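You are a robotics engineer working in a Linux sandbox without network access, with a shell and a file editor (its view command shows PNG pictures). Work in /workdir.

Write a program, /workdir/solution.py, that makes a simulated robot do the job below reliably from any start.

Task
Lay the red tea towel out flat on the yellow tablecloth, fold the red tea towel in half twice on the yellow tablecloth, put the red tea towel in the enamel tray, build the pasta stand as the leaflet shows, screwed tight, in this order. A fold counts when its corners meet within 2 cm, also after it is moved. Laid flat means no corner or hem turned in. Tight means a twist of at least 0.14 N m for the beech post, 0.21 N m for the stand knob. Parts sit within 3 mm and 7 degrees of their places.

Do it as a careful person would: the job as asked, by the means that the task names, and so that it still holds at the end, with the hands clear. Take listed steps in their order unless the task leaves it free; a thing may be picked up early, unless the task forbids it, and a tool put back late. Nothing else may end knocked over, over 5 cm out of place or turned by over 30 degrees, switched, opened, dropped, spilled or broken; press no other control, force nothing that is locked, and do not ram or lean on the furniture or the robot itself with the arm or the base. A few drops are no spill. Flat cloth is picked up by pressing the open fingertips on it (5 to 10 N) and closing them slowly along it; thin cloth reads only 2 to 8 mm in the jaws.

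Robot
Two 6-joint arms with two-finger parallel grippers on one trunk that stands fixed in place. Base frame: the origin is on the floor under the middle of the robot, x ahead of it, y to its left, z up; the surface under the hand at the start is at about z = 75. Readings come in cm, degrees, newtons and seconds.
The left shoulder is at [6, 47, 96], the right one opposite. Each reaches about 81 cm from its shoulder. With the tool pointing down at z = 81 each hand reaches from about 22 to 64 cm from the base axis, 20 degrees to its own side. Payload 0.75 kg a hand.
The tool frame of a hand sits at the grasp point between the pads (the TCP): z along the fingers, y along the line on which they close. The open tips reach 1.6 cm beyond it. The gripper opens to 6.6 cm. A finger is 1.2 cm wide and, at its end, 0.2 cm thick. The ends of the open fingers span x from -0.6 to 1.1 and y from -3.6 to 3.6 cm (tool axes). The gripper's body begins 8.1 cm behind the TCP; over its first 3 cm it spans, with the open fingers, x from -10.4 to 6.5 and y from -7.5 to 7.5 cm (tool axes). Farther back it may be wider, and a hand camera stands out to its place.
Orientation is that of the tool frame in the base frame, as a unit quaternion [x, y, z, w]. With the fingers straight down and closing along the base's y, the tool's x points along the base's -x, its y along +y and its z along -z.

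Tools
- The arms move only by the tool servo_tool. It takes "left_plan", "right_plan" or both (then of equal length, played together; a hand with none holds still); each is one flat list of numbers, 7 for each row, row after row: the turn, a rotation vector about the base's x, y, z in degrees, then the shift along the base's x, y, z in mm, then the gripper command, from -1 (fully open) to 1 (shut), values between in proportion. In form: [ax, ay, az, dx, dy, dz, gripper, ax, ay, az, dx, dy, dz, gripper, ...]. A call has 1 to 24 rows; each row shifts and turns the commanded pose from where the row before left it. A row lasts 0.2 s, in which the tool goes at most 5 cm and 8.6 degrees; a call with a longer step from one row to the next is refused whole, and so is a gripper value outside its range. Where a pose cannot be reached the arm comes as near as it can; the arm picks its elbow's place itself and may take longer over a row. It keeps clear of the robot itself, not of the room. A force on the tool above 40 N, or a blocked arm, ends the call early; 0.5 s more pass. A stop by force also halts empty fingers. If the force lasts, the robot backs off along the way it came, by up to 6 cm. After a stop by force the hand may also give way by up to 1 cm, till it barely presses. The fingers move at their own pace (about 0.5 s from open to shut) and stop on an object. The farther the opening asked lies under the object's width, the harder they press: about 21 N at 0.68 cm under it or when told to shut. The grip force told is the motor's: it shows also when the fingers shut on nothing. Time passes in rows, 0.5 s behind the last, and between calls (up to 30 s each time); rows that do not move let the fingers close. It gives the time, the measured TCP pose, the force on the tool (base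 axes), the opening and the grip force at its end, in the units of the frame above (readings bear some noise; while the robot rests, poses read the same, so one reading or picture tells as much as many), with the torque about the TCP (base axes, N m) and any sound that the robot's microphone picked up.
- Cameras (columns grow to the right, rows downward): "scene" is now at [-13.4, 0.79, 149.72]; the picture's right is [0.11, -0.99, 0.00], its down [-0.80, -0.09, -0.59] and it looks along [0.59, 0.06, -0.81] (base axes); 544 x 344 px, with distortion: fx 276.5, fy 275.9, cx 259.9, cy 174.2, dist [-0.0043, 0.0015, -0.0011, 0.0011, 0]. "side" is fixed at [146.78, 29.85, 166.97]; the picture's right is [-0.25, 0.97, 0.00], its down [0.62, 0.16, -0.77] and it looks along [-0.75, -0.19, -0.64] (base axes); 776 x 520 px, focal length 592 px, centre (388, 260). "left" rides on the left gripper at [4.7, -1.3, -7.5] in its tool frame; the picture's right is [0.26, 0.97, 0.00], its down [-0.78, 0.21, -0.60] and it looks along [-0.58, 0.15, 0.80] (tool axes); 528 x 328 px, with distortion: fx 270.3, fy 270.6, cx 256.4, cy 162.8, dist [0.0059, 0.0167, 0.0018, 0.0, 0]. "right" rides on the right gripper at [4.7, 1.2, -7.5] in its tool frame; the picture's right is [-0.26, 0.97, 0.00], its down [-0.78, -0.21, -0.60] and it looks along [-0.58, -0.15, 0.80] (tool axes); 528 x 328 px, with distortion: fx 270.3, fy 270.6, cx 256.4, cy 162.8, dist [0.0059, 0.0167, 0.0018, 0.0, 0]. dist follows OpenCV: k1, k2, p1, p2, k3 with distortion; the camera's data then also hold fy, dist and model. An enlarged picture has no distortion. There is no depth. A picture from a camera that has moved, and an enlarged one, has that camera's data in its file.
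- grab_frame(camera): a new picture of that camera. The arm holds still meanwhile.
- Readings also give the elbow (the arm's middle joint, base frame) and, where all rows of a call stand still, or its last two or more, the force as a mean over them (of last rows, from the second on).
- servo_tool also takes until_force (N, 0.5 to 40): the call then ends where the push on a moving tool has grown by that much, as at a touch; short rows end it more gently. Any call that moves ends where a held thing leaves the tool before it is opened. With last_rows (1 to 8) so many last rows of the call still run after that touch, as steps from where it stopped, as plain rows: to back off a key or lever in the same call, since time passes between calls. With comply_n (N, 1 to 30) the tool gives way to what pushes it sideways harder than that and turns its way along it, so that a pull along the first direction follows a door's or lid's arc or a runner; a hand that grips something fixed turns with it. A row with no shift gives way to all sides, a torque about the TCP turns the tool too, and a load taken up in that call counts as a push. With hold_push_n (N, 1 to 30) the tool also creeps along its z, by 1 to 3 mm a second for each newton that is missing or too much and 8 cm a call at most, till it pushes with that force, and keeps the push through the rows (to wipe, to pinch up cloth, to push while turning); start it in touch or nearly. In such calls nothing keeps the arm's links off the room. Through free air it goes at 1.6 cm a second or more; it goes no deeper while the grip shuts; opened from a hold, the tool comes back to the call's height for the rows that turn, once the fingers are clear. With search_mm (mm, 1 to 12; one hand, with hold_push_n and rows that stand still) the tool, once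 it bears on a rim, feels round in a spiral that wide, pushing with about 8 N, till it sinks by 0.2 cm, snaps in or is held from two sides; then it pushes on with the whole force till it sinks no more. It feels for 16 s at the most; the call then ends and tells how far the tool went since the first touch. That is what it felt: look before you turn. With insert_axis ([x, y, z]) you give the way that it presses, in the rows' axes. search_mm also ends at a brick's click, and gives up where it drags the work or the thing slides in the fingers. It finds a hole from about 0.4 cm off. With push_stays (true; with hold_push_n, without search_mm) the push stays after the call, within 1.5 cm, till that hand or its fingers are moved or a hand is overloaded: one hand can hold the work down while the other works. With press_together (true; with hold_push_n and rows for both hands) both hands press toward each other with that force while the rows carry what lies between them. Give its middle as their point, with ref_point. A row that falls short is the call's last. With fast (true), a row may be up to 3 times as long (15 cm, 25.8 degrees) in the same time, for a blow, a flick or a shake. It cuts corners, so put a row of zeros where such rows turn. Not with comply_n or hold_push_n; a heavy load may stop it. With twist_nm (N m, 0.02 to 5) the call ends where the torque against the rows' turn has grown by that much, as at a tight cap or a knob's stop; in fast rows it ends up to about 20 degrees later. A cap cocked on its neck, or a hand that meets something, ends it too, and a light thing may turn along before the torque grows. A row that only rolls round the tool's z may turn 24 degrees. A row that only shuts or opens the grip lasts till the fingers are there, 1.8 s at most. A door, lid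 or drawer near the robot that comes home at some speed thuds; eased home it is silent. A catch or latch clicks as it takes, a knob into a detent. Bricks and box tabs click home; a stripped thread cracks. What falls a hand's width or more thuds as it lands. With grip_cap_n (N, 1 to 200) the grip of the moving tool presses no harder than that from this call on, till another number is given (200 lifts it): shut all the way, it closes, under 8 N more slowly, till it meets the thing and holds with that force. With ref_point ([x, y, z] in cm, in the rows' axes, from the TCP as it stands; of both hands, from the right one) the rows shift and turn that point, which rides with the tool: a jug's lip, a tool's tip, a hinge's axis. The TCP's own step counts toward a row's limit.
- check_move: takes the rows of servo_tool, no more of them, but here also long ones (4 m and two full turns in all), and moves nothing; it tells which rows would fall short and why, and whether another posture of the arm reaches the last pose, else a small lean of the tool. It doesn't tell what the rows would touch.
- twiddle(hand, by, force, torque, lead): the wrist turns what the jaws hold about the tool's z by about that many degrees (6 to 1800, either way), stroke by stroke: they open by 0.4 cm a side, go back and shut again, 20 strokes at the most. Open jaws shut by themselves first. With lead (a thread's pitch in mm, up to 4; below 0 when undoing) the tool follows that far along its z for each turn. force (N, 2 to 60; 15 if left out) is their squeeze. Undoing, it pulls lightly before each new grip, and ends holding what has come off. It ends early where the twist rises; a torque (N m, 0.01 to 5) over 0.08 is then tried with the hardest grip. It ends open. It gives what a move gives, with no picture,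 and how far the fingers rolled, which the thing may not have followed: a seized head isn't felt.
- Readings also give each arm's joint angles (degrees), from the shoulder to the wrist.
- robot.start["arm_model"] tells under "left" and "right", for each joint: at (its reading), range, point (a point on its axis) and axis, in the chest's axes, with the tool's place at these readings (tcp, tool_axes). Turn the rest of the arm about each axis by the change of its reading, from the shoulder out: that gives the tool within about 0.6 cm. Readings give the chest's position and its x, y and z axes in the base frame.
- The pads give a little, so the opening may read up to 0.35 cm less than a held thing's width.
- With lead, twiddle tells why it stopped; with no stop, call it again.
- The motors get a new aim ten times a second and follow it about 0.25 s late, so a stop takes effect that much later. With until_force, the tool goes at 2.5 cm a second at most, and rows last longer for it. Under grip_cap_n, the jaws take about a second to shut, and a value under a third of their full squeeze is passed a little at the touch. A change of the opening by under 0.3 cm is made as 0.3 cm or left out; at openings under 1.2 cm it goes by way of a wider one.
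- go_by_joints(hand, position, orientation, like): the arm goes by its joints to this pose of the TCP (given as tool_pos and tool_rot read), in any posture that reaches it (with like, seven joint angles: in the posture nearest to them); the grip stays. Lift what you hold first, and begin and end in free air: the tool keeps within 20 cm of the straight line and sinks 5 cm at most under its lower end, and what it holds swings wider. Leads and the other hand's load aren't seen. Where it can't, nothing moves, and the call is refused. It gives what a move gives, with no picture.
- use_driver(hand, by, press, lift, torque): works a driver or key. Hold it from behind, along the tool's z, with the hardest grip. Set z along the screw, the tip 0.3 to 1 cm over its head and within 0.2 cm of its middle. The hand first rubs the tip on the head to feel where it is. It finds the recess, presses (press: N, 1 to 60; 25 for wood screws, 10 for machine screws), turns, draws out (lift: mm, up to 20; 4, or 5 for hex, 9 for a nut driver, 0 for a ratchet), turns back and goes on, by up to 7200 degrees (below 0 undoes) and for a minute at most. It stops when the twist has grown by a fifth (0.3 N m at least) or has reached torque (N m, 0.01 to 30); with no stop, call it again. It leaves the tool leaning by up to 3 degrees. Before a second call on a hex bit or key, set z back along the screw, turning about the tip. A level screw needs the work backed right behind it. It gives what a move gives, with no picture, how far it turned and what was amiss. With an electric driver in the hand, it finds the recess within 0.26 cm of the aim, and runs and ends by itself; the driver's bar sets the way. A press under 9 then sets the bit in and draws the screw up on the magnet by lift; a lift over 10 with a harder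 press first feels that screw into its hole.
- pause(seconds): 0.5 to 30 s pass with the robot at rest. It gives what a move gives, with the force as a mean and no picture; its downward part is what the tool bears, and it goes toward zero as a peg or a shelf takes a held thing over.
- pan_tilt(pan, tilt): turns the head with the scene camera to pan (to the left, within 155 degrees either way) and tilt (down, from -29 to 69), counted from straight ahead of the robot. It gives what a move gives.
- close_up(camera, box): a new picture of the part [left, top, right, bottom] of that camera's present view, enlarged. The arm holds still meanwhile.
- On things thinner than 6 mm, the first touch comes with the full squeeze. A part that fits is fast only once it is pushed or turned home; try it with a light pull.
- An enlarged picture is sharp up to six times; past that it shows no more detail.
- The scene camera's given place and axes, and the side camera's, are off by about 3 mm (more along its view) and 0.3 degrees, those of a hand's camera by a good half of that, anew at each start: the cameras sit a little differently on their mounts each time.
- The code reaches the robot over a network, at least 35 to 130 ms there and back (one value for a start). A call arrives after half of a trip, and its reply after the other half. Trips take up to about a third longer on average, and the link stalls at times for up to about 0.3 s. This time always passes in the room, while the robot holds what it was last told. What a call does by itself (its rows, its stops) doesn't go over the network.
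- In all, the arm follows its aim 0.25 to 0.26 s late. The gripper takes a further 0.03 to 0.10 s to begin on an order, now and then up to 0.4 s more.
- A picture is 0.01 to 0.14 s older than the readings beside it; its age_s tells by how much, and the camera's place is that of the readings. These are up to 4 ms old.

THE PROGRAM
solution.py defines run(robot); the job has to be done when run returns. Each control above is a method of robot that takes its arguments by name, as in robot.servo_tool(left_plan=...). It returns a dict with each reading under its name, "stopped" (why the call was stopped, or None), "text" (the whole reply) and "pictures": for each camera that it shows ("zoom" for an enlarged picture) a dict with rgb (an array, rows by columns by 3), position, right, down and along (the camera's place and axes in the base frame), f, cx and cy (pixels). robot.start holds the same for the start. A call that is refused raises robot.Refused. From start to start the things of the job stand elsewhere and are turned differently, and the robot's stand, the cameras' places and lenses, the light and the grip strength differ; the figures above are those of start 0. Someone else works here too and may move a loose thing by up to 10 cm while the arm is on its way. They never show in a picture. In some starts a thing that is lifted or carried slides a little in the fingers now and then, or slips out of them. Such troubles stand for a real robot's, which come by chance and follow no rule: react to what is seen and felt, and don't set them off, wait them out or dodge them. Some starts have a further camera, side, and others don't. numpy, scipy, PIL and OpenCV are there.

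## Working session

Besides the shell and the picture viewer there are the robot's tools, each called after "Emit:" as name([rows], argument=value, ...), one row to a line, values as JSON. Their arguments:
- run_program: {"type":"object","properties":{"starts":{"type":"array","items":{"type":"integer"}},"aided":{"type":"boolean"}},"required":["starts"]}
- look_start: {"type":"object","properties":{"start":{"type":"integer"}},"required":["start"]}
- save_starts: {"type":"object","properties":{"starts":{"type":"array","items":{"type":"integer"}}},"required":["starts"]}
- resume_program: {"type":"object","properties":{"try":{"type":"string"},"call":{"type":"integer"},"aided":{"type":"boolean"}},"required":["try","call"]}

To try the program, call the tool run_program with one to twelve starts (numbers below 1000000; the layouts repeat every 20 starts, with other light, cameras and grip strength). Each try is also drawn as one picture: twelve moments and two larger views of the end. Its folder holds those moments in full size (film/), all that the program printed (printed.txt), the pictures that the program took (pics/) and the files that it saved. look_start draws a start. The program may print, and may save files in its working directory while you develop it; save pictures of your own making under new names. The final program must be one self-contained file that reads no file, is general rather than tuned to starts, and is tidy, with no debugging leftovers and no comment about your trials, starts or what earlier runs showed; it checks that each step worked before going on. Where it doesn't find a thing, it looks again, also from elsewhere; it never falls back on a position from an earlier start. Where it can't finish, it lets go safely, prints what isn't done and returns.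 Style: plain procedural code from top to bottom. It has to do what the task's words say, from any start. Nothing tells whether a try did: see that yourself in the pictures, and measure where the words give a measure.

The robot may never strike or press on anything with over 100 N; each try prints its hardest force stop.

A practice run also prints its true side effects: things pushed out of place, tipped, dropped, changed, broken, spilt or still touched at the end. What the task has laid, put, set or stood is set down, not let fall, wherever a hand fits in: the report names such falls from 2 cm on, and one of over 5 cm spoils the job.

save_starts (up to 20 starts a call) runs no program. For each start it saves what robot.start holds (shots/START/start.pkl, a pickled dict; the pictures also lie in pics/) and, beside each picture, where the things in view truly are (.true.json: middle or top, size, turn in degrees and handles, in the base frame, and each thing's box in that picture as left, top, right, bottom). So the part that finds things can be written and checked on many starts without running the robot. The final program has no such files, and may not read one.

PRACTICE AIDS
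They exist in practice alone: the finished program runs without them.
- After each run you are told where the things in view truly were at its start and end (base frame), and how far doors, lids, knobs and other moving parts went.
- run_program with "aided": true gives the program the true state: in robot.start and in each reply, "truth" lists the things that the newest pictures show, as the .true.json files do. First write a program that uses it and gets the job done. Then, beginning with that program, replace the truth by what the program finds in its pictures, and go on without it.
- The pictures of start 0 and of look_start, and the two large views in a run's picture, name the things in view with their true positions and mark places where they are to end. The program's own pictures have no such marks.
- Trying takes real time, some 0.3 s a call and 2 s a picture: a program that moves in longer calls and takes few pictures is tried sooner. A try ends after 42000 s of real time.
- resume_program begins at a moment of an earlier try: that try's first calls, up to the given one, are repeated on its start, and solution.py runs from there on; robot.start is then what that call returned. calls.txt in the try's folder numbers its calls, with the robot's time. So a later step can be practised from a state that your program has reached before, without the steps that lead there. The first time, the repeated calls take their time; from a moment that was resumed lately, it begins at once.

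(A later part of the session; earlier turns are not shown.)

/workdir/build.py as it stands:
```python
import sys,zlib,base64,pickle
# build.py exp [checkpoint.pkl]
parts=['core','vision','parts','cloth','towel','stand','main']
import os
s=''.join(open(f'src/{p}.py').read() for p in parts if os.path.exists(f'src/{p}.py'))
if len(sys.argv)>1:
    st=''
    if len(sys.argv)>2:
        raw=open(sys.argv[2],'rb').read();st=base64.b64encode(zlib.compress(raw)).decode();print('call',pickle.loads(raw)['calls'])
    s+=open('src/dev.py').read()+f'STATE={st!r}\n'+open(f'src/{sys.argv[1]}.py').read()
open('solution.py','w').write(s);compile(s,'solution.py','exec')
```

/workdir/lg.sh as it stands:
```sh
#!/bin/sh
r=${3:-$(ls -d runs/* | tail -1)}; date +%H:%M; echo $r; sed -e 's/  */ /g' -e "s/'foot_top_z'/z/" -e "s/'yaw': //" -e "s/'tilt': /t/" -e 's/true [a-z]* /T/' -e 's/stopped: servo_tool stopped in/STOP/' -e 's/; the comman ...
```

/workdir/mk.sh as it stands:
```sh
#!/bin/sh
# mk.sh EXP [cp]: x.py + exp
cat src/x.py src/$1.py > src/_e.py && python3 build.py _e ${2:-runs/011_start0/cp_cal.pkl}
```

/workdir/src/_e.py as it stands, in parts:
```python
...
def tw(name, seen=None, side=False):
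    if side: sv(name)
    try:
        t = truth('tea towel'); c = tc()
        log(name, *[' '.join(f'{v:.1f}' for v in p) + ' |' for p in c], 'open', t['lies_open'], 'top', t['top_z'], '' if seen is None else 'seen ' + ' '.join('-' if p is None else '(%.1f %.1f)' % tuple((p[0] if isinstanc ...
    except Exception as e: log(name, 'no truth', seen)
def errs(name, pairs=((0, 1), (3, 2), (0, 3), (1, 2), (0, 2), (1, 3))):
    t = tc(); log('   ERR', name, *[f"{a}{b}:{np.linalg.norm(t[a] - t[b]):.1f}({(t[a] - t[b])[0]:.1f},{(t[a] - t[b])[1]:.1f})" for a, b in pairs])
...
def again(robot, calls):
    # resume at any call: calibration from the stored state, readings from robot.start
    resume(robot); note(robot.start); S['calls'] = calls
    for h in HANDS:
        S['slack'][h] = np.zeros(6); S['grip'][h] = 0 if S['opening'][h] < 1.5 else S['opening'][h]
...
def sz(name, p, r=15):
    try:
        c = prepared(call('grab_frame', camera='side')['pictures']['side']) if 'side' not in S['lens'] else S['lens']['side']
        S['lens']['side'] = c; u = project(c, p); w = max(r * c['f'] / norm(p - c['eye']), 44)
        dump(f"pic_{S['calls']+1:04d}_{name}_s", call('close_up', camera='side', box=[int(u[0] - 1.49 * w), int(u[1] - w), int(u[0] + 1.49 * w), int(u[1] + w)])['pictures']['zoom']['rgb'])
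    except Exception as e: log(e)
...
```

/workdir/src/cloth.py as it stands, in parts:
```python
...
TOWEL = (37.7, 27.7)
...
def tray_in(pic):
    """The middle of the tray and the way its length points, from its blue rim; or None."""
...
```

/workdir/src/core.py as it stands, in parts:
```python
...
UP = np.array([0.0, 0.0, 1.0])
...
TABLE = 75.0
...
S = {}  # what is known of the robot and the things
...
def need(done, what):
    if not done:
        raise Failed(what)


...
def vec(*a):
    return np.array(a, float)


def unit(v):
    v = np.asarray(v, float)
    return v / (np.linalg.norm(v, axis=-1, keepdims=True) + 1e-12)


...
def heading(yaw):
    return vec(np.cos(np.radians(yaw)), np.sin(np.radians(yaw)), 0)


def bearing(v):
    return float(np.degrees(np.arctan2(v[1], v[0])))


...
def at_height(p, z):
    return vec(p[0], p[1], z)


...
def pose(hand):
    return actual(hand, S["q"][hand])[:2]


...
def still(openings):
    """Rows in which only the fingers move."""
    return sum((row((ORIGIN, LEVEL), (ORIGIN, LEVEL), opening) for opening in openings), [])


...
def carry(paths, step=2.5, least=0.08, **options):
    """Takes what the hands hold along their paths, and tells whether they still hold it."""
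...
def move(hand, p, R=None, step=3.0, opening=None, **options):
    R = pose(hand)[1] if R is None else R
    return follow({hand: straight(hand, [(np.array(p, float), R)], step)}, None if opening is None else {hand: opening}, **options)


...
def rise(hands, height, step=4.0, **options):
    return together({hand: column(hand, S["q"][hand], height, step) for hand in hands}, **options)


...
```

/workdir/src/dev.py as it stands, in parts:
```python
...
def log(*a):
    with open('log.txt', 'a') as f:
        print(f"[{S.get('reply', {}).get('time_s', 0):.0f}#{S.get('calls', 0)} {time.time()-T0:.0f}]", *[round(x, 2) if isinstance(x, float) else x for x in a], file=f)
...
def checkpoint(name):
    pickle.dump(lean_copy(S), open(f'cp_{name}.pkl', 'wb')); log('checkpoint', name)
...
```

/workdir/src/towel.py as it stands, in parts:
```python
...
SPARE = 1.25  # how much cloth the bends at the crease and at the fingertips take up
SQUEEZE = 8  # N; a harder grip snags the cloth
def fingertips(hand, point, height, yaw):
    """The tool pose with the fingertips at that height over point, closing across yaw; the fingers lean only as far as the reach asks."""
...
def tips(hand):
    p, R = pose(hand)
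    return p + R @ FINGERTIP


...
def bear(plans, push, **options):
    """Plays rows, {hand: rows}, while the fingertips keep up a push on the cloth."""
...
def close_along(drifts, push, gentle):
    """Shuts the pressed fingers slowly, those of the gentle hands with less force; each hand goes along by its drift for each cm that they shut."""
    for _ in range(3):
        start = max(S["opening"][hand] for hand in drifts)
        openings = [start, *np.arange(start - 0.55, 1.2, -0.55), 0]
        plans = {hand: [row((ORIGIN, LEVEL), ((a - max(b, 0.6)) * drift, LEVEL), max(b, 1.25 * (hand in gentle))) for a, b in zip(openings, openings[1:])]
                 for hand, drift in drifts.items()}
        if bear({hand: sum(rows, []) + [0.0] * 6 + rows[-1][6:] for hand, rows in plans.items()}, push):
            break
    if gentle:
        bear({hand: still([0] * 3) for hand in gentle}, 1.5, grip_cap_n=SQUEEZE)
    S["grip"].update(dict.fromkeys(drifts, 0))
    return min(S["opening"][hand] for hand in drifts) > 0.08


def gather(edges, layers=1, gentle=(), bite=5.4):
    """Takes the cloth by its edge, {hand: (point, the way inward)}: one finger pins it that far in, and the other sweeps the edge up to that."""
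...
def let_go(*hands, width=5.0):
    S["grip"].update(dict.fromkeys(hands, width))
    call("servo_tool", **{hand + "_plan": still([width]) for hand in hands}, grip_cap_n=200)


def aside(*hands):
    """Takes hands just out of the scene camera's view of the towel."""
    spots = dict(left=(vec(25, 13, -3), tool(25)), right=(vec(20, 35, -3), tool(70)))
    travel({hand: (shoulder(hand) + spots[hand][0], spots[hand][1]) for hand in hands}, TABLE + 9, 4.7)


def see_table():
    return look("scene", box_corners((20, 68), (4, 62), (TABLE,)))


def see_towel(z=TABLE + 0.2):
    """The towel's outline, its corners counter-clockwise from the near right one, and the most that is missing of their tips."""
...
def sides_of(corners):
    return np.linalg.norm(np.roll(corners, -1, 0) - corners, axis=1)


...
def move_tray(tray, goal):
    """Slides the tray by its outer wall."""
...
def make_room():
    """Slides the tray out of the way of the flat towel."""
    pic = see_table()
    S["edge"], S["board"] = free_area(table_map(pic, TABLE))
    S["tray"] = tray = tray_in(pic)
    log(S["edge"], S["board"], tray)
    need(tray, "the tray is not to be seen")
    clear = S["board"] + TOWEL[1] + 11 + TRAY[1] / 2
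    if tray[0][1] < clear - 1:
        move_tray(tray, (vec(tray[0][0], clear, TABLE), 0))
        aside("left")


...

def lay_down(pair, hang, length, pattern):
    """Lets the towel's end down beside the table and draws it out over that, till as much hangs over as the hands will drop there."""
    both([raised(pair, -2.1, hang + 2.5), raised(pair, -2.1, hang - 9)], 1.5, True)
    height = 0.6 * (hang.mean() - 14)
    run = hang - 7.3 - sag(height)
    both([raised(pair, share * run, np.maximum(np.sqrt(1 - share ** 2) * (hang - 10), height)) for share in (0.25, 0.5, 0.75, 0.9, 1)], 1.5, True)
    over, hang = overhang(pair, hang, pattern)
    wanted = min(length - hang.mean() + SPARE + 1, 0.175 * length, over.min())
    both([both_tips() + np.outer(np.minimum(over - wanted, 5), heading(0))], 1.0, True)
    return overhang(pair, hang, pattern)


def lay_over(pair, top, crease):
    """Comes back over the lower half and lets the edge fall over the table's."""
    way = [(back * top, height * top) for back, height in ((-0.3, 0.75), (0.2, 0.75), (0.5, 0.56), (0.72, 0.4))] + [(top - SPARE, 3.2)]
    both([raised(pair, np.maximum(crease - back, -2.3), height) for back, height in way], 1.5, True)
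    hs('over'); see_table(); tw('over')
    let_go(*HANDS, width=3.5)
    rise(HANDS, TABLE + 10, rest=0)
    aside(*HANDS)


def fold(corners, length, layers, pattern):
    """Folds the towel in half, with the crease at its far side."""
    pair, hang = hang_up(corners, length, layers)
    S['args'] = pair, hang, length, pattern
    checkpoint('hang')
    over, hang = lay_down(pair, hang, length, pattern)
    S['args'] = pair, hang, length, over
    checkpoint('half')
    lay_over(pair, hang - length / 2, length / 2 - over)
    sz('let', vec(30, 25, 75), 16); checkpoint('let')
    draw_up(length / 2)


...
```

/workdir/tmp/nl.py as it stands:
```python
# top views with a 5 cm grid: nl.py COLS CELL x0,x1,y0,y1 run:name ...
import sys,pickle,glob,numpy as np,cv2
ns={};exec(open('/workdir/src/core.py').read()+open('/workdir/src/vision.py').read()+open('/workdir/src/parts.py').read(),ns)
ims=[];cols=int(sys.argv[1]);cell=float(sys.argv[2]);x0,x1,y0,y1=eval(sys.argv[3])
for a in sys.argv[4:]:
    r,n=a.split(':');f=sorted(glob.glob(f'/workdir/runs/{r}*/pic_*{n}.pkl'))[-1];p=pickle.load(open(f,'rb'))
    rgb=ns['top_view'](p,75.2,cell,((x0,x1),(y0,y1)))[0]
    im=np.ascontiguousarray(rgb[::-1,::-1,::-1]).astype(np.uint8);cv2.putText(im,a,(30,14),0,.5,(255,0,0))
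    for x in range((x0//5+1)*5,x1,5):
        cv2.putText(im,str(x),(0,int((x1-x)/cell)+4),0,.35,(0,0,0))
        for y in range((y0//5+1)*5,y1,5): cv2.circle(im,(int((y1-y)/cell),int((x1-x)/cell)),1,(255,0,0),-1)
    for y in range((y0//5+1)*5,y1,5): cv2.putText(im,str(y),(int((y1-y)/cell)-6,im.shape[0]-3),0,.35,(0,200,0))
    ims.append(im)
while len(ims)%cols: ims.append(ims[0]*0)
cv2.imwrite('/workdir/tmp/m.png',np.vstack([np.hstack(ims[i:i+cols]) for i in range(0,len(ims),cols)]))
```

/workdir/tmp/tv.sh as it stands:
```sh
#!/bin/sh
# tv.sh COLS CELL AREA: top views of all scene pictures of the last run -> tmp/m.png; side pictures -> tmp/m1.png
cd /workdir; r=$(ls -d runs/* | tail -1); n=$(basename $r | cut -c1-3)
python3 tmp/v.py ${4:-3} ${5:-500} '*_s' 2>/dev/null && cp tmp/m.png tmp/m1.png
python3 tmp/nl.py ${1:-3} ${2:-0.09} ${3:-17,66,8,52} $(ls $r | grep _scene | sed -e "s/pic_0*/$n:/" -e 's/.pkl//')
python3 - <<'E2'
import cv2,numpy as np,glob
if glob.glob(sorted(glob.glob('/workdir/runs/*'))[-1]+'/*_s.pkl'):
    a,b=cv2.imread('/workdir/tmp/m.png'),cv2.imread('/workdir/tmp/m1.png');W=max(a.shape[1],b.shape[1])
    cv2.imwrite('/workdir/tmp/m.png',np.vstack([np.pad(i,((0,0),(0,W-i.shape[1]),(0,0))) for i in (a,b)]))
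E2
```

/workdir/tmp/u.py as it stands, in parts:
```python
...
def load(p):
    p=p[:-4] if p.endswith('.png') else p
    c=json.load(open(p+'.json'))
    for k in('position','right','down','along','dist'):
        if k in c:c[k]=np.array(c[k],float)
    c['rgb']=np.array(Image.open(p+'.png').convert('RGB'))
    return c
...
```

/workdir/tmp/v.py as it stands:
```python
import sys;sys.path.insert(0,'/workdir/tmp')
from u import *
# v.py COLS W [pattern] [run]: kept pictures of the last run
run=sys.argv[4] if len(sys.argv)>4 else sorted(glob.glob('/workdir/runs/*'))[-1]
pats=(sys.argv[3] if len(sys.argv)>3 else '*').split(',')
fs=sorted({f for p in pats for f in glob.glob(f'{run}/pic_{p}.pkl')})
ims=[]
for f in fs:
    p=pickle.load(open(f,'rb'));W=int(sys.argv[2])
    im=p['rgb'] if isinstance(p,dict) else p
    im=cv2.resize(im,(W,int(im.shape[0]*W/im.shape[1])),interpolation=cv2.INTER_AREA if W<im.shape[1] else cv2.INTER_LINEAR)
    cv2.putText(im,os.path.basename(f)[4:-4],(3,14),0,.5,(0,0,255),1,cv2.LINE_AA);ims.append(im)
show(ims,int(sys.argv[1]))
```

View /workdir/tmp/m.png

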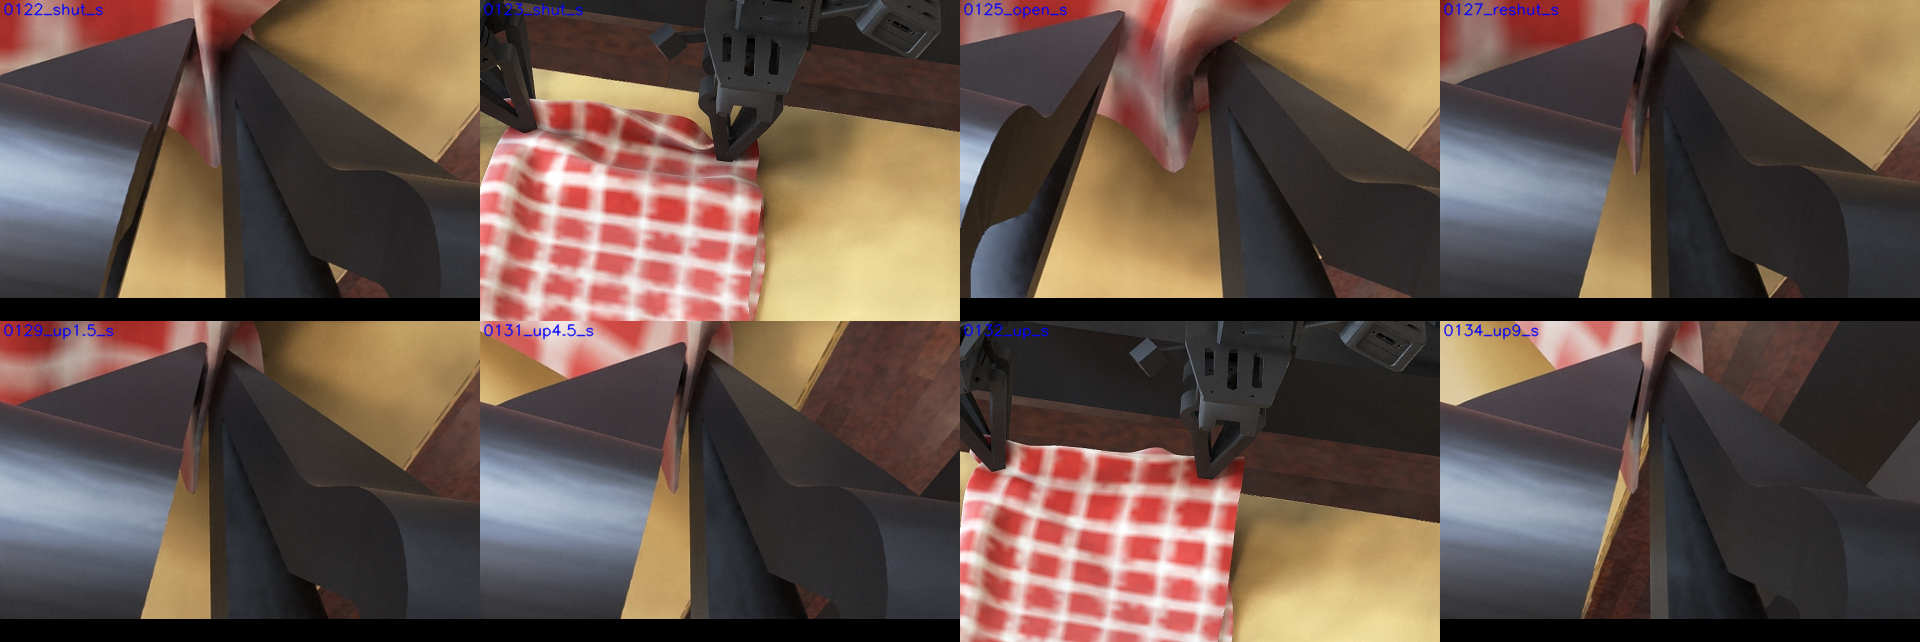

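```bash
cd /workdir && python3 - <<'E'
s=open('src/towel.py').read()
s=s.replace('''    if gentle:
        bear({hand: still([0] * 3) for hand in gentle}, 1.5, grip_cap_n=SQUEEZE)
''','''    if gentle:
        bear({hand: still([0] * 3) for hand in gentle}, 1.5, grip_cap_n=SQUEEZE)
    for _ in range(2 * (not gentle)):
        jammed = [hand for hand in drifts if S["opening"][hand] > 0.45]
        if jammed:
            bear({hand: still([2.2, 0, 0]) for hand in jammed}, 5)
''')
open('src/towel.py','w').write(s)
E
./mk.sh e26 runs/065_start0/cp_turned.pkl
```

```text
call 114
```

Emit:
resume_program(try="065_start0", call=114, aided=true)

```text
start 0: the program ran to its end; ended at 265 s after 36 calls; force stops 0; side effects: towel tray was pushed out of place; picture: runs/070_start0/film.png
truly, at the start (base frame, cm): red tea towel middle [46.5, 27.4, 76.0], its own corners [[29.7, 34.5, 75.1], [28.4, 21.3, 75.1], [63.8, 21.8, 75.1], [61.5, 36.3, 75.1]], 51% lying open; yellow tablecloth top [58.6, 16.1, 75.0], turned -90.0 degrees; towel tray top [39.6, 48.6, 75.4], turned -75.0 degrees; marble foot middle [50.1, 3.1, 77.6], turned -90.0 degrees; walnut hub middle [34.6, 5.1, 77.0], turned -90.0 degrees; brass washer middle [49.1, -12.9, 76.9], turned -90.0 degrees; drying rod middle [36.1, -2.4, 77.1], turned -90.0 degrees; drying rod middle [36.1, -6.2, 77.1], turned -90.0 degrees; drying rod middle [36.1, -10.0, 77.1], turned -90.0 degrees; drying rod middle [36.1, -13.8, 77.1], turned -90.0 degrees; drying rod middle [36.1, -17.6, 77.1], turned -90.0 degrees; drying rod middle [36.1, -21.4, 77.1], turned -90.0 degrees; drying rod middle [36.1, -25.2, 77.1], turned -90.0 degrees; drying rod middle [36.1, -29.0, 77.1], turned -90.0 degrees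; beech post middle [55.6, -17.8, 77.7], turned 0.0 degrees; stand knob middle [49.1, -20.9, 77.4], turned -90.0 degrees
truly, at the end (base frame, cm): red tea towel middle [31.3, 22.1, 75.5], its own corners [[23.8, 31.5, 75.1], [25.1, 30.8, 75.6], [25.3, 30.4, 75.4], [23.5, 30.2, 75.5]], 27% lying open; yellow tablecloth top [58.6, 16.1, 75.0], turned -90.0 degrees; towel tray top [39.9, 59.2, 75.4], turned -90.0 degrees; marble foot middle [50.1, 3.1, 77.6], turned -90.0 degrees; walnut hub middle [34.6, 5.1, 77.0], turned -90.0 degrees; brass washer middle [49.1, -12.9, 76.9], turned -90.0 degrees; drying rod middle [36.1, -2.4, 77.1], turned -90.0 degrees; drying rod middle [36.1, -6.2, 77.1], turned -90.0 degrees; drying rod middle [36.1, -10.0, 77.1], turned -90.0 degrees; drying rod middle [36.1, -13.8, 77.1], turned -90.0 degrees; drying rod middle [36.1, -17.6, 77.1], turned -90.0 degrees; drying rod middle [36.1, -21.4, 77.1], turned -90.0 degrees; drying rod middle [36.1, -25.2, 77.1], turned -90.0 degrees; drying rod middle [36.1, -29.0, 77.1], turned -90.0 degrees; beech post middle [55.6, -17.8, 77.7], turned 0.0 degrees; stand knob middle [49.1, -20.9, 77.4], turned -90.0 degrees
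```

```bash
cd /workdir && ./lg.sh 'exact\|spread\|stroked\|checkp' 200; tmp/tv.sh 7 0.14 17,52,8,38 4 370
```

```text
16:18
runs/070_start0
193#115 seen 25.7 33.4 75.1 | 25.1 33.0 75.1 | 52.7 34.4 75.1 | 53.6 34.9 75.5 | open 0.53 top 76.2 seen (26.4 15.2) (53.2 16.2) (53.6 34.8) (25.6 33.0)
201#118 bear left [27.8 30.8 75.] t-1.51 o6.52 F[-0.8 1.1 11.] right [28.3 17. 75.5] t-1.80 o6.59 F[-0.8 -2.9 3.9]
202#119 bear left [27.7 30.8 75.] t-1.41 o6.59 F[0. 0.5 12.6] right [28.3 17.1 75.5] t-1.59 o6.59 F[-3.5 -9.7 8.4]
206#120 bear left [30.1 31. 75.2] t-0.65 o1.01 F[-8.3 1.9 14.4] right [30.6 17.8 75.6] t-1.30 o0.76 F[-7.3 -11. 9.8]
212#121 bear left [30.1 31.1 75.1] t-0.46 o0.5 F[-4.5 2.4 7.9] right [30.9 17.7 75.6] t-1.57 o0.61 F[-2.6 -2.2 8.4]
218#122 bear left [30.2 31.1 75.1] t-0.77 o0.36 F[-3. 1.3 7.7] right [31. 17.5 75.6] t-1.22 o0.47 F[-4.2 -5.9 7.2]
218#122 pinched left [30.2 31.1 75.1] t-0.77 o0.36 F[-3. 1.3 7.7] right [31. 17.5 75.6] t-1.22 o0.47 F[-4.2 -5.9 7.2]
224#126 taken left [23.5 31. 81.2] t-0.49 o0.29 F[-0.5 0.6 -5.2] right [23.9 17.7 81.3] t-7.48 o0.43 F[3.8 13.4 -1.5]
224#126 taken 23.3 33.2 84.9 | 23.1 33.0 84.3 | 45.1 34.5 75.1 | 45.8 34.8 75.6 | open 0.42 top 84.9 
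224#126 hang [23.61 24.31]
227#127 hang left [25.2 28.7 102.] t0.06 o0.29 F[0.5 0. -3.9] right [25.6 16.1 101.7] t-9.17 o0.43 F[0.3 -0.7 -3.5]
227#127 hang 25.3 30.9 105.6 | 25.1 30.6 105.0 | 26.0 31.1 77.2 | 27.0 31.6 77.7 | open 0.08 top 105.6 
238#132 bands [7.6 8. 8.3 8.4 8.3] guess 8.24
238#132 drawn left [37.5 28.5 81.] t0.09 o0.29 F[-0.5 1. -4.3] right [36.6 15.2 80.8] t-11.30 o0.43 F[-7.2 -12.6 1.]
238#132 drawn 37.6 30.8 84.5 | 37.4 30.2 84.1 | 20.6 30.6 68.0 | 21.2 31.9 68.2 | open 0.33 top 84.5 
238#132 over [6.6 7.3] hang [22.81 24.52]
239#134 bands [5.2 5.5 5.6 5.6 5.4] guess 5.98
239#134 drawn left [39.7 28.7 80.8] t0.26 o0.29 F[-6. 2.4 0.1] right [38.4 15.3 80.8] t-11.08 o0.43 F[-6.3 -12.4 0.8]
239#134 drawn 40.0 30.9 84.4 | 39.7 30.4 83.9 | 19.9 31.1 71.5 | 20.6 32.5 71.5 | open 0.38 top 84.4 
239#134 over [4.2 4.4] hang [22.22 23.76]
245#136 over left [22.8 28.7 78.2] t-0.27 o0.29 F[-0.5 -0.7 3.] right [24.4 15.3 78.2] t-7.57 o0.43 F[-2.2 -11.8 1.7]
245#137 over 22.5 30.9 81.9 | 22.4 30.4 81.4 | 20.3 30.9 70.6 | 21.0 32.2 70.7 | open 0.22 top 81.9 
252#142 seen 19.9 31.6 73.1 | 20.2 31.1 72.7 | 20.1 30.9 70.6 | 20.9 32.2 70.6 | open 0.23 top 77.1 seen (21.8 13.2) (31.8 13.4) (31.8 32.0) (21.8 31.4)
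258#145 bear left [30.2 22.8 75.3] t0.06 o0.0 F[0. -0.3 6.7] right [25.9 -11.7 93.6] t-0.69 o3.53 F[3.2 6.3 -0.5]
265#149 seen 25.5 31.1 75.6 | 25.7 30.6 75.4 | 23.9 30.4 75.5 | 24.2 31.8 75.1 | open 0.27 top 77.3 seen (25.4 14.0) (39.2 13.4) (38.6 31.8) (24.2 31.2)
265#149 ERR fold2 01:0.5(-0.2,0.4) 32:1.4(0.3,1.3) 03:1.6(1.3,-0.7) 12:1.8(1.8,0.2) 02:1.7(1.6,0.6) 13:1.9(1.5,-1.1)
```

View /workdir/tmp/m.png

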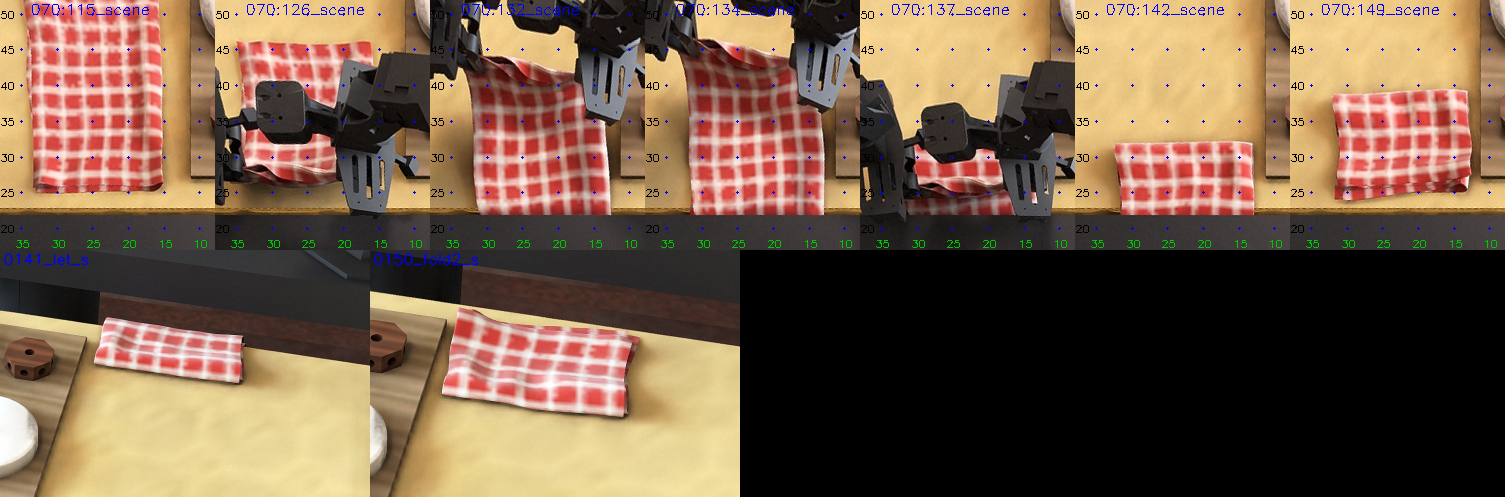

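```bash
cd /workdir && cat >> src/towel.py <<'E'


def draw_into(tray, corners):
    """Takes the folded towel by the middle of its crease and draws it round in a bow and over the tray's rim."""
    (middle, yaw), out = tray, np.cross(unit(corners[2] - corners[1]), UP)
    need(gather({"left": (corners[1:3].mean(0), -out)}, 4, bite=5.7), "the hand did not get hold of the towel")
    start, ahead, side = at_height(tips("left"), TABLE), heading(yaw + 90), heading(yaw)
    bend = max((middle - start) @ side, 6)
    bow = np.array([start, start + bend * out, start + bend * (out + ahead)])
    path = [(start + 1.5 * out, 2, out)]
    path += [(vec((1 - t) ** 2, 2 * t * (1 - t), t ** 2) @ bow, 6, (1 - t) * out + t * ahead) for t in (0.25, 0.5, 0.75, 1)]
    path += [(middle + by * ahead, height, ahead) for by, height in ((-15, 7), (-9, 7.5), (0, 6.5), (2, 3.5), (3, 2))]
    for part in (path[:2], path[2:4], path[4:6], path[6:8], path[8:]):
        need(carry({"left": [fingertips("left", point, height, bearing(way) - 90) for point, height, way in part]}, 1.5), "the towel slipped from the hand")
        see_table(); tw('carry'); errs('carry'); sz('carry', tips('left'), 13)
    let_go("left", width=3.5)
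    move("left", pose("left")[0] + 2.5 * ahead + UP, rest=0)
    rise(["left"], TABLE + 10, rest=0)
    aside("left")
E
cat > src/e28.py <<'E'

def run(robot):
    again(robot, 150)
    tray = tray_in(see_table()); log(tray)
    move_tray(tray, (vec(46.5, 59.5, TABLE), 0)); aside('left')
    t = see_towel(); tray = tray_in(t['pic']); log(tray); errs('before'); checkpoint('before')
    draw_into(tray, t['corners'])
    see_table(); tw('end'); errs('end'); sz('end', tray[0], 13); checkpoint('in')
E
tail -3 runs/070_start0/calls.txt; ./mk.sh e28 runs/070_start0/cp_fold2.pkl; grep -n "def look" -A22 src/vision.py; grep -n "def top_view" -A16 src/parts.py
```

```text
148 265.2 s servo_tool
149 265.3 s close_up
150 265.4 s close_up
call 149
323:def look(camera, points=None, margin=1.0):
324-    """A new picture; with points, enlarged to show them and margin cm round them."""
325-    if points is not None:
326-        view, points = whole_view(camera), np.atleast_2d(points)
327-        pixels = project(view, points)
328-        room = margin * view["f"] / norm(points.mean(0) - view["eye"])
329-        low, high = np.maximum(pixels.min(0) - room, 0), np.minimum(pixels.max(0) + room, view["size"])
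330-        share = max(((high - low) / view["size"]).max(), 1 / 6)
331-        if share < 0.85:
332-            size = share * view["size"]
333-            corner = np.clip((low + high - size) / 2, 0, view["size"] - size)
334-            box = [int(v) for v in np.r_[corner, corner + size].round()]
335-            return aimed(camera, call("close_up", camera=camera, box=box)["pictures"]["zoom"])
336-    return aimed(camera, call("grab_frame", camera=camera)["pictures"][camera])
337-
338-
339-def point_head(pan, tilt):
340-    call("pan_tilt", pan=pan, tilt=tilt)
341-    S["lens"]["scene"] = prepared(call("grab_frame", camera="scene")["pictures"]["scene"])
342-
343-
344-def viewpoint(hand, target, yaw, lean, distance, slant=22):
345-    """The tool pose from which the hand camera has target at that distance, clear of the fingers."""
40:def top_view(pic, z, cell, area):
41-    """The picture laid on the level z: its rows run along x and its columns along y. Also the places and which of them it shows."""
42-    x, y = np.meshgrid(np.arange(*area[0], cell), np.arange(*area[1], cell), indexing="ij")
43-    points = np.dstack([x, y, np.full_like(x, z)])
44-    pixels = project(pic, points)
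45-    return sample(pic["rgb"], pixels), points, inside(pic, pixels, 1)
46-
47-
48-def seen_area(pic, z):
49-    corners = on_level(pic, np.array([(0, 0), (1, 0), (0, 1), (1, 1)]) * pic["size"], z)
50-    return [(max(corners[:, k].min(), low), min(corners[:, k].max(), high)) for k, (low, high) in enumerate(((15, 80), (-50, 78)))]
51-
52-
53-def candidates(pic, kind, count):
54-    """The poses of a part whose outlines fit the picture's edges best."""
55-    z, cell = TABLE + USUAL[kind], dict(post=0.25, foot=0.25, rod=0.17).get(kind, 0.14)
56-    level = z + SPOTS[kind][0][2] * (kind not in LYING)
```

Emit:
resume_program(try="070_start0", call=150, aided=true)

```text
start 0: the program ran to its end; ended at 318 s after 38 calls; force stops 0; side effects: towel tray was pushed out of place; picture: runs/071_start0/film.png
truly, at the start (base frame, cm): red tea towel middle [46.5, 27.4, 76.0], its own corners [[29.7, 34.5, 75.1], [28.4, 21.3, 75.1], [63.8, 21.8, 75.1], [61.5, 36.3, 75.1]], 51% lying open; yellow tablecloth top [58.6, 16.1, 75.0], turned -90.0 degrees; towel tray top [39.6, 48.6, 75.4], turned -75.0 degrees; marble foot middle [50.1, 3.1, 77.6], turned -90.0 degrees; walnut hub middle [34.6, 5.1, 77.0], turned -90.0 degrees; brass washer middle [49.1, -12.9, 76.9], turned -90.0 degrees; drying rod middle [36.1, -2.4, 77.1], turned -90.0 degrees; drying rod middle [36.1, -6.2, 77.1], turned -90.0 degrees; drying rod middle [36.1, -10.0, 77.1], turned -90.0 degrees; drying rod middle [36.1, -13.8, 77.1], turned -90.0 degrees; drying rod middle [36.1, -17.6, 77.1], turned -90.0 degrees; drying rod middle [36.1, -21.4, 77.1], turned -90.0 degrees; drying rod middle [36.1, -25.2, 77.1], turned -90.0 degrees; drying rod middle [36.1, -29.0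, 77.1], turned -90.0 degrees; beech post middle [55.6, -17.8, 77.7], turned 0.0 degrees; stand knob middle [49.1, -20.9, 77.4], turned -90.0 degrees
truly, at the end (base frame, cm): red tea towel middle [46.2, 57.7, 76.0], its own corners [[35.4, 51.3, 75.6], [37.0, 53.6, 75.9], [36.9, 53.9, 75.8], [36.9, 51.0, 76.0]], 27% lying open; yellow tablecloth top [58.6, 16.1, 75.0], turned -90.0 degrees; towel tray top [46.3, 58.9, 75.4], turned -91.0 degrees; marble foot middle [50.1, 3.1, 77.6], turned -90.0 degrees; walnut hub middle [34.6, 5.1, 77.0], turned -90.0 degrees; brass washer middle [49.1, -12.9, 76.9], turned -90.0 degrees; drying rod middle [36.1, -2.4, 77.1], turned -90.0 degrees; drying rod middle [36.1, -6.2, 77.1], turned -90.0 degrees; drying rod middle [36.1, -10.0, 77.1], turned -90.0 degrees; drying rod middle [36.1, -13.8, 77.1], turned -90.0 degrees; drying rod middle [36.1, -17.6, 77.1], turned -90.0 degrees; drying rod middle [36.1, -21.4, 77.1], turned -90.0 degrees; drying rod middle [36.1, -25.2, 77.1], turned -90.0 degrees; drying rod middle [36.1, -29.0, 77.1], turned -90.0 degrees; beech post middle [55.6, -17.8, 77.7], turned 0.0 degrees; stand knob middle [49.1, -20.9, 77.4], turned -90.0 degrees
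```

```bash
cd /workdir && ./lg.sh 'exact\|spread\|stroked\|checkp' 200; tmp/tv.sh 8 0.26 20,62,10,72 3 500
```

```text
16:31
runs/071_start0
265#151 (array([40.25, 59.5 , 75.]), np.float64(0.0))
278#159 seen 25.5 31.1 75.6 | 25.7 30.6 75.4 | 23.9 30.4 75.5 | 24.2 31.8 75.1 | open 0.27 top 77.3 seen (25.4 13.8) (39.2 13.4) (38.8 31.6) (24.2 31.0)
278#159 (array([46.7 , 59.25, 75.]), np.float64(0.0))
278#159 ERR before 01:0.5(-0.2,0.4) 32:1.4(0.3,1.3) 03:1.6(1.3,-0.7) 12:1.8(1.8,0.2) 02:1.7(1.6,0.6) 13:1.9(1.5,-1.1)
288#163 bear left [36.5 22.4 75.] t-2.38 o6.59 F[-6.8 5.5 10.3] right [25.9 -11.7 93.6] t-0.67 o3.53 F[3.2 6.1 -0.3]
289#164 bear left [36.5 22.4 75.1] t-2.88 o6.59 F[-5.4 4.4 7.2] right [25.9 -11.7 93.6] t-0.64 o3.53 F[3.4 6.5 -0.6]
292#165 bear left [34.4 22.2 75.2] t-2.17 o1.04 F[7.8 -2.4 9.6] right [25.9 -11.7 93.6] t-0.63 o3.53 F[3.1 6.5 -0.2]
295#166 bear left [34.2 22.1 75.2] t-2.42 o1.01 F[5.6 -2.2 9.1] right [25.9 -11.7 93.6] t-0.63 o3.53 F[3.2 6.2 -0.5]
297#167 bear left [34.1 22.2 75.2] t-2.45 o1.08 F[4.5 -1.4 8.8] right [25.9 -11.7 93.6] t-0.63 o3.53 F[3.3 6.2 -0.4]
299#169 carry 30.6 28.9 75.5 | 30.9 29.4 75.4 | 28.3 28.8 75.4 | 28.3 30.2 75.1 | open 0.21 top 83.6 
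299#169 ERR carry 01:0.5(-0.3,-0.4) 32:1.5(0.0,1.5) 03:2.7(2.3,-1.3) 12:2.7(2.6,0.6) 02:2.3(2.3,0.2) 13:2.8(2.6,-0.9)
302#172 carry 35.2 28.8 75.5 | 35.2 29.4 75.4 | 33.5 27.2 75.5 | 32.4 28.4 75.1 | open 0.21 top 83.1 
302#172 ERR carry 01:0.6(0.0,-0.6) 32:1.6(-1.1,1.1) 03:2.9(2.8,0.4) 12:2.7(1.7,2.1) 02:2.3(1.7,1.5) 13:3.0(2.8,1.0)
306#175 carry 38.0 39.0 75.5 | 37.8 39.6 75.4 | 37.2 37.0 75.4 | 35.8 37.5 75.1 | open 0.2 top 84.5 
306#175 ERR carry 01:0.6(0.2,-0.6) 32:1.5(-1.4,0.5) 03:2.7(2.2,1.6) 12:2.8(0.6,2.7) 02:2.2(0.8,2.1) 13:3.0(2.0,2.2)
309#178 carry 37.6 53.8 75.8 | 37.5 54.1 75.8 | 37.2 51.2 75.9 | 35.7 51.5 75.5 | open 0.2 top 83.6 
309#178 ERR carry 01:0.4(0.1,-0.4) 32:1.6(-1.5,0.3) 03:2.9(1.9,2.2) 12:2.9(0.3,2.9) 02:2.5(0.4,2.5) 13:3.2(1.8,2.6)
311#181 carry 37.5 54.0 75.8 | 37.3 54.2 75.8 | 37.3 51.4 76.0 | 35.8 51.6 75.5 | open 0.25 top 79.5 
311#181 ERR carry 01:0.3(0.2,-0.2) 32:1.6(-1.5,0.3) 03:3.0(1.7,2.4) 12:2.9(0.0,2.9) 02:2.7(0.2,2.7) 13:3.0(1.5,2.6)
317#187 end 37.4 53.9 75.9 | 37.3 54.1 75.8 | 37.3 51.2 76.0 | 35.8 51.5 75.6 | open 0.27 top 78.6 
317#187 ERR end 01:0.3(0.1,-0.3) 32:1.6(-1.5,0.3) 03:2.8(1.6,2.3) 12:2.9(0.0,2.9) 02:2.6(0.1,2.6) 13:3.0(1.5,2.6)
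```

View /workdir/tmp/m.png

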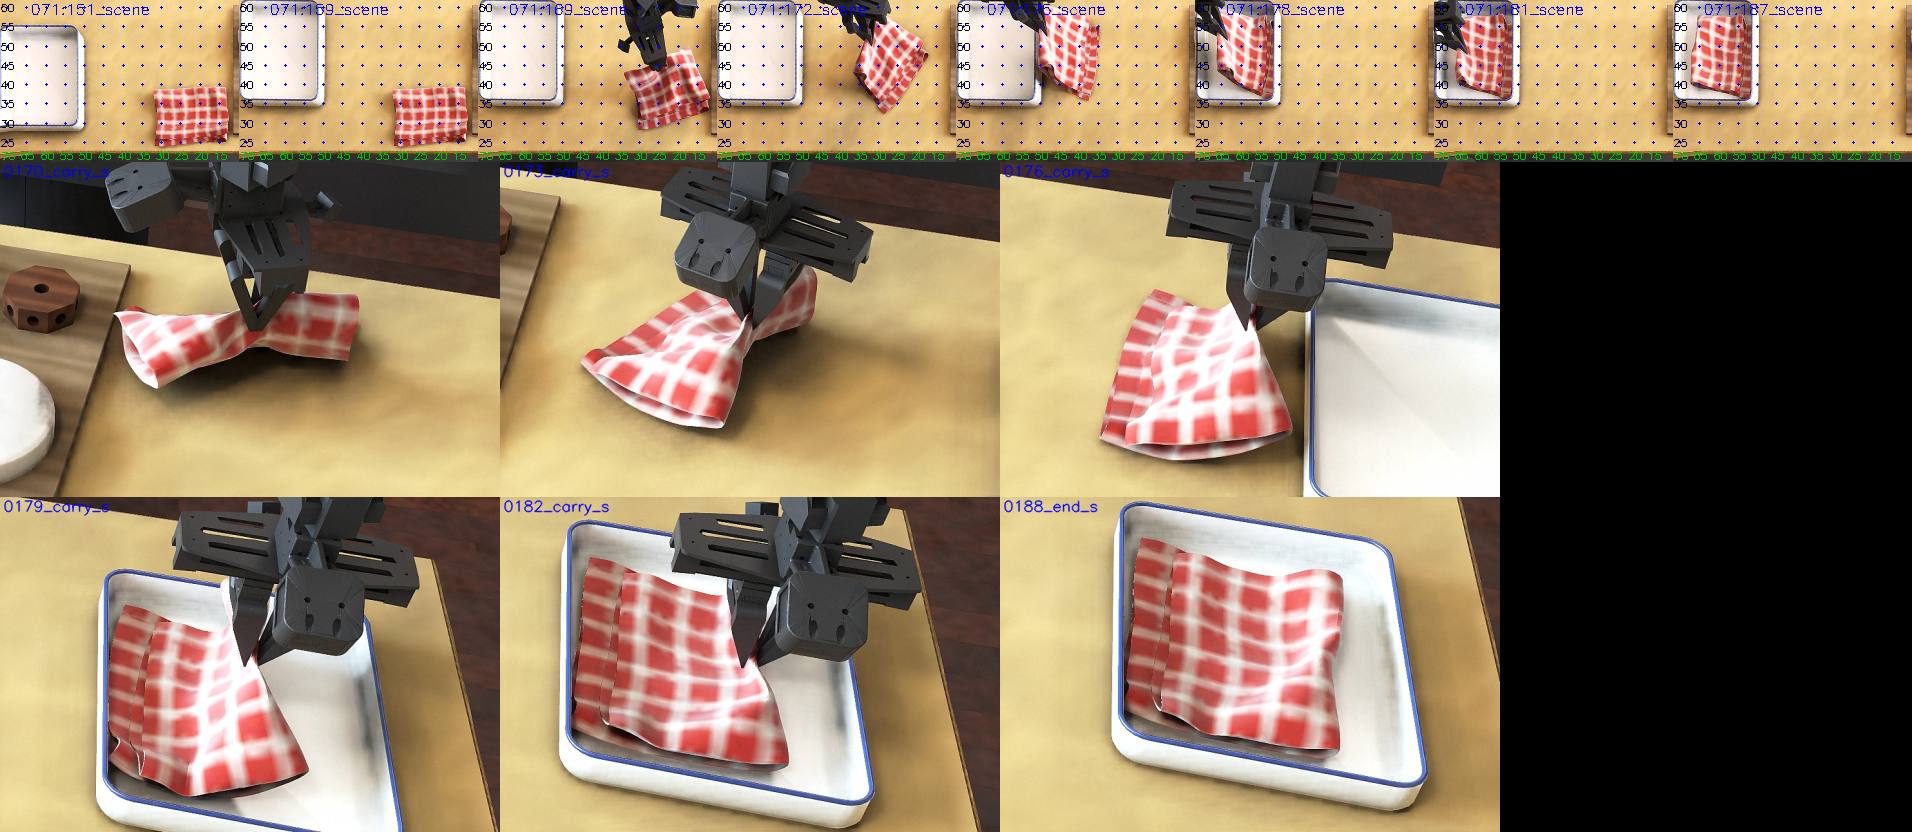

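```bash
cd /workdir && ./lg.sh 'exact\|spread\|stroked\|checkp\| bear' 190 runs/062_start0; grep -n "SPARE" runs/062_start0/solution.py runs/062_start0/*.py 2>/dev/null | head; ls runs/062_start0 | head -30
```

```text
17:31
runs/062_start0
79#48 seen 27.2 14.8 75.2 | 65.1 17.2 75.1 | 62.5 44.9 75.1 | 24.9 42.2 75.6 | open 1.0 top 75.6 seen (27.6 15.0) (64.8 17.2) (62.0 44.8) (25.4 42.4)
92#54 pinched left [29.8 41.2 75.] t0.53 o0.29 F[-9.2 -0.3 15.1] right [32.2 17.6 75.6] t0.22 o0.54 F[-7.9 -9.4 8.6]
96#57 free 29.4 17.2 77.1 | 62.3 19.2 75.1 | 57.9 46.5 75.1 | 26.3 43.4 77.3 | open 0.9 top 79.3 seen (62.0 19.1) (57.8 46.5)
96#57 taken left [26.6 41.3 77.3] t0.52 o0.29 F[1.4 1.1 2.3] right [29.3 17.7 77.4] t-11.90 o0.18 F[1.4 2.7 -2.8]
96#57 hang [33.37 32.43]
103#61 hang left [25.3 41.2 110.6] t-0.49 o0.29 F[4.1 -4.5 2.9] right [25.1 15.3 111.4] t-11.63 o0.18 F[4.6 15.1 4.7]
103#61 hang 25.2 14.9 111.0 | 24.9 17.4 76.4 | 26.5 44.0 78.6 | 25.5 43.5 110.5 | open 0.06 top 112.6 
114#66 drawn left [42.9 41.1 86.4] t0.09 o0.29 F[-0.9 -0.6 -4.9] right [43.8 15.3 86.1] t-21.52 o0.18 F[-6.7 -12.6 -0.8]
114#66 drawn 44.0 14.9 85.8 | 20.5 16.1 65.9 | 21.4 43.5 67.2 | 42.7 43.1 86.2 | open 0.63 top 88.1 
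114#66 over [8.7 7.6] hang [34.65 32.69]
116#68 drawn left [43.1 41.1 86.5] t0.12 o0.29 F[-4.1 0.1 0.3] right [47.3 15.3 86.2] t-29.29 o0.18 F[-6.9 -8.5 0.3]
116#68 drawn 47.4 14.9 85.8 | 20.5 14.4 69.7 | 21.7 41.9 69.2 | 42.7 43.1 86.3 | open 0.69 top 88.2 
116#68 over [5.2 8.2] hang [34.59 33.56]
123#71 over left [20.4 41. 79.1] t13.60 o0.29 F[-1.1 -2. 2.6] right [21.2 15. 78.4] t-5.32 o0.18 F[-2.6 -4.8 1.8]
123#72 over 21.3 14.7 78.2 | 21.2 14.2 69.5 | 21.4 41.5 67.4 | 20.3 43.1 79.4 | open 0.37 top 80.9 
130#77 seen 21.5 14.8 68.9 | 21.7 14.2 69.2 | 21.4 41.5 67.3 | 20.7 42.2 66.7 | open 0.36 top 77.2 seen (21.8 14.4) (34.6 15.4) (32.6 43.4) (21.8 42.0)
145#85 seen 26.6 14.7 75.1 | 27.4 13.9 75.1 | 25.5 40.8 75.1 | 25.3 42.0 75.8 | open 0.53 top 77.0 seen (27.4 14.2) (46.2 14.8) (44.6 42.8) (25.6 42.0)
145#85 ERR fold1 01:1.1(-0.8,0.7) 32:1.5(-0.2,1.3)
runs/062_start0/solution.py:1137:SPARE = 1.25  # how much cloth the bends at the crease and at the fingertips take up
runs/062_start0/solution.py:1423:    both([both_tips() + np.outer(np.clip(over - (length - hang + SPARE + 1), 0, 5), heading(0))], 1.0, True)
runs/062_start0/solution.py:1429:    way = [(back * top, height * top) for back, height in ((-0.3, 0.75), (0.2, 0.75), (0.5, 0.56), (0.72, 0.38))] + [(top - SPARE, 3.2)]
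runs/062_start0/solution.py:1137:SPARE = 1.25  # how much cloth the bends at the crease and at the fingertips take up
runs/062_start0/solution.py:1423:    both([both_tips() + np.outer(np.clip(over - (length - hang + SPARE + 1), 0, 5), heading(0))], 1.0, True)
runs/062_start0/solution.py:1429:    way = [(back * top, height * top) for back, height in ((-0.3, 0.75), (0.2, 0.75), (0.5, 0.56), (0.72, 0.38))] + [(top - SPARE, 3.2)]
calls.txt
cp_fold1.pkl
cp_half.pkl
cp_hang.pkl
cp_let.pkl
film
film.png
log.txt
moves.pkl
pic_0048_scene.pkl
pic_0057_scene.pkl
pic_0066_scene.pkl
pic_0068_scene.pkl
pic_0072_scene.pkl
pic_0076_let_s.pkl
pic_0077_scene.pkl
pic_0085_scene.pkl
pic_0086_fold1_s.pkl
pics
printed.txt
solution.py
```

```bash
cd /workdir && python3 - <<'E'
s=open('src/towel.py').read()
s=s.replace('''SPARE = 1.25  # how much cloth the bends at the crease and at the fingertips take up''','''SPARE = {1: 1.25, 2: -0.4}  # the slack left in the upper half of a fold of one and of two layers''')
s=s.replace('def lay_down(pair, hang, length, pattern):','def lay_down(pair, hang, length, spare, pattern):').replace('hang.mean() + SPARE + 1','hang.mean() + spare + 1')
s=s.replace('def lay_over(pair, top, crease):','def lay_over(pair, top, crease, spare):').replace('(top - SPARE, 3.2)','(top - spare, 3.2)')
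s=s.replace('lay_down(pair, hang, length, pattern)','lay_down(pair, hang, length, SPARE[layers], pattern)').replace('length / 2 - over)','length / 2 - over, SPARE[layers])')
s=s.replace('''    S['args'] = pair, hang, length, pattern
    checkpoint('hang')
''','').replace('''    S['args'] = pair, hang, length, over
    checkpoint('half')
''','')
s=s.replace("(2, 3.5), (3, 2))]","(2.5, 3.5), (3.5, 2))]")
s=s.replace('''    for part in (path[:2], path[2:4], path[4:6], path[6:8], path[8:]):
        need(carry({"left": [fingertips("left", point, height, bearing(way) - 90) for point, height, way in part]}, 1.5), "the towel slipped from the hand")
        see_table(); tw('carry'); errs('carry'); sz('carry', tips('left'), 13)
''','''    need(carry({"left": [fingertips("left", point, height, bearing(way) - 90) for point, height, way in path]}, 1.5), "the towel slipped from the hand")
''')
s=s.replace('move_tray(tray, (vec(tray[0][0], clear, TABLE), 0))','move_tray(tray, (vec(S["edge"] + 24, clear, TABLE), 0))')
open('src/towel.py','w').write(s)
E
cat > src/e29.py <<'E'

def run(robot):
    again(robot, 114); log(S['tray'])
    fold(see_towel()['corners'], TOWEL[1], 2, S['patterns'][1])
    t = see_towel(); errs('fold2'); sz('fold2', vec(32, 24, 75), 13)
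    move_tray(tray_in(t['pic']), (vec(46.5, 59.5, TABLE), 0)); aside('left')
    t = see_towel(); tray = tray_in(t['pic']); log(tray, sides_of(t['corners'])); checkpoint('before')
    draw_into(tray, t['corners'])
    tray = tray_in(see_table()); log(tray); tw('in'); errs('in'); sz('in', tray[0], 13); checkpoint('in')
    move_tray(tray, S['tray']); aside('left')
    log(tray_in(see_table())); tw('end'); errs('end'); checkpoint('end')
E
./mk.sh e29 runs/065_start0/cp_turned.pkl; python3 - <<'E'
import pickle,sys,numpy as np
sys.path.insert(0,'/workdir/tmp'); import u
ns=u.lib('core','vision','parts','cloth'); S=pickle.load(open('/workdir/runs/065_start0/cp_turned.pkl','rb')); ns['S'].update(S); print(S['tray'])
p=pickle.load(open('/workdir/runs/071_start0/pic_0187_scene.pkl','rb')); print(ns['tray_in'](p))
E
awk '{print $1,$2}' runs/071_start0/log.txt | uniq | tr '\n' ' '
```

```text
call 114
(array([39.90802574, 48.84111252, 75.        ]), np.float64(15.524102210998535))
None
[265#151 333] [278#159 355] [278#159 356] [288#163 379] [289#164 389] [292#165 415] [295#166 437] [297#167 458] [299#169 473] [302#172 496] [306#175 516] [309#178 543] [311#181 556] [317#187 585] [317#188 586] 
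```

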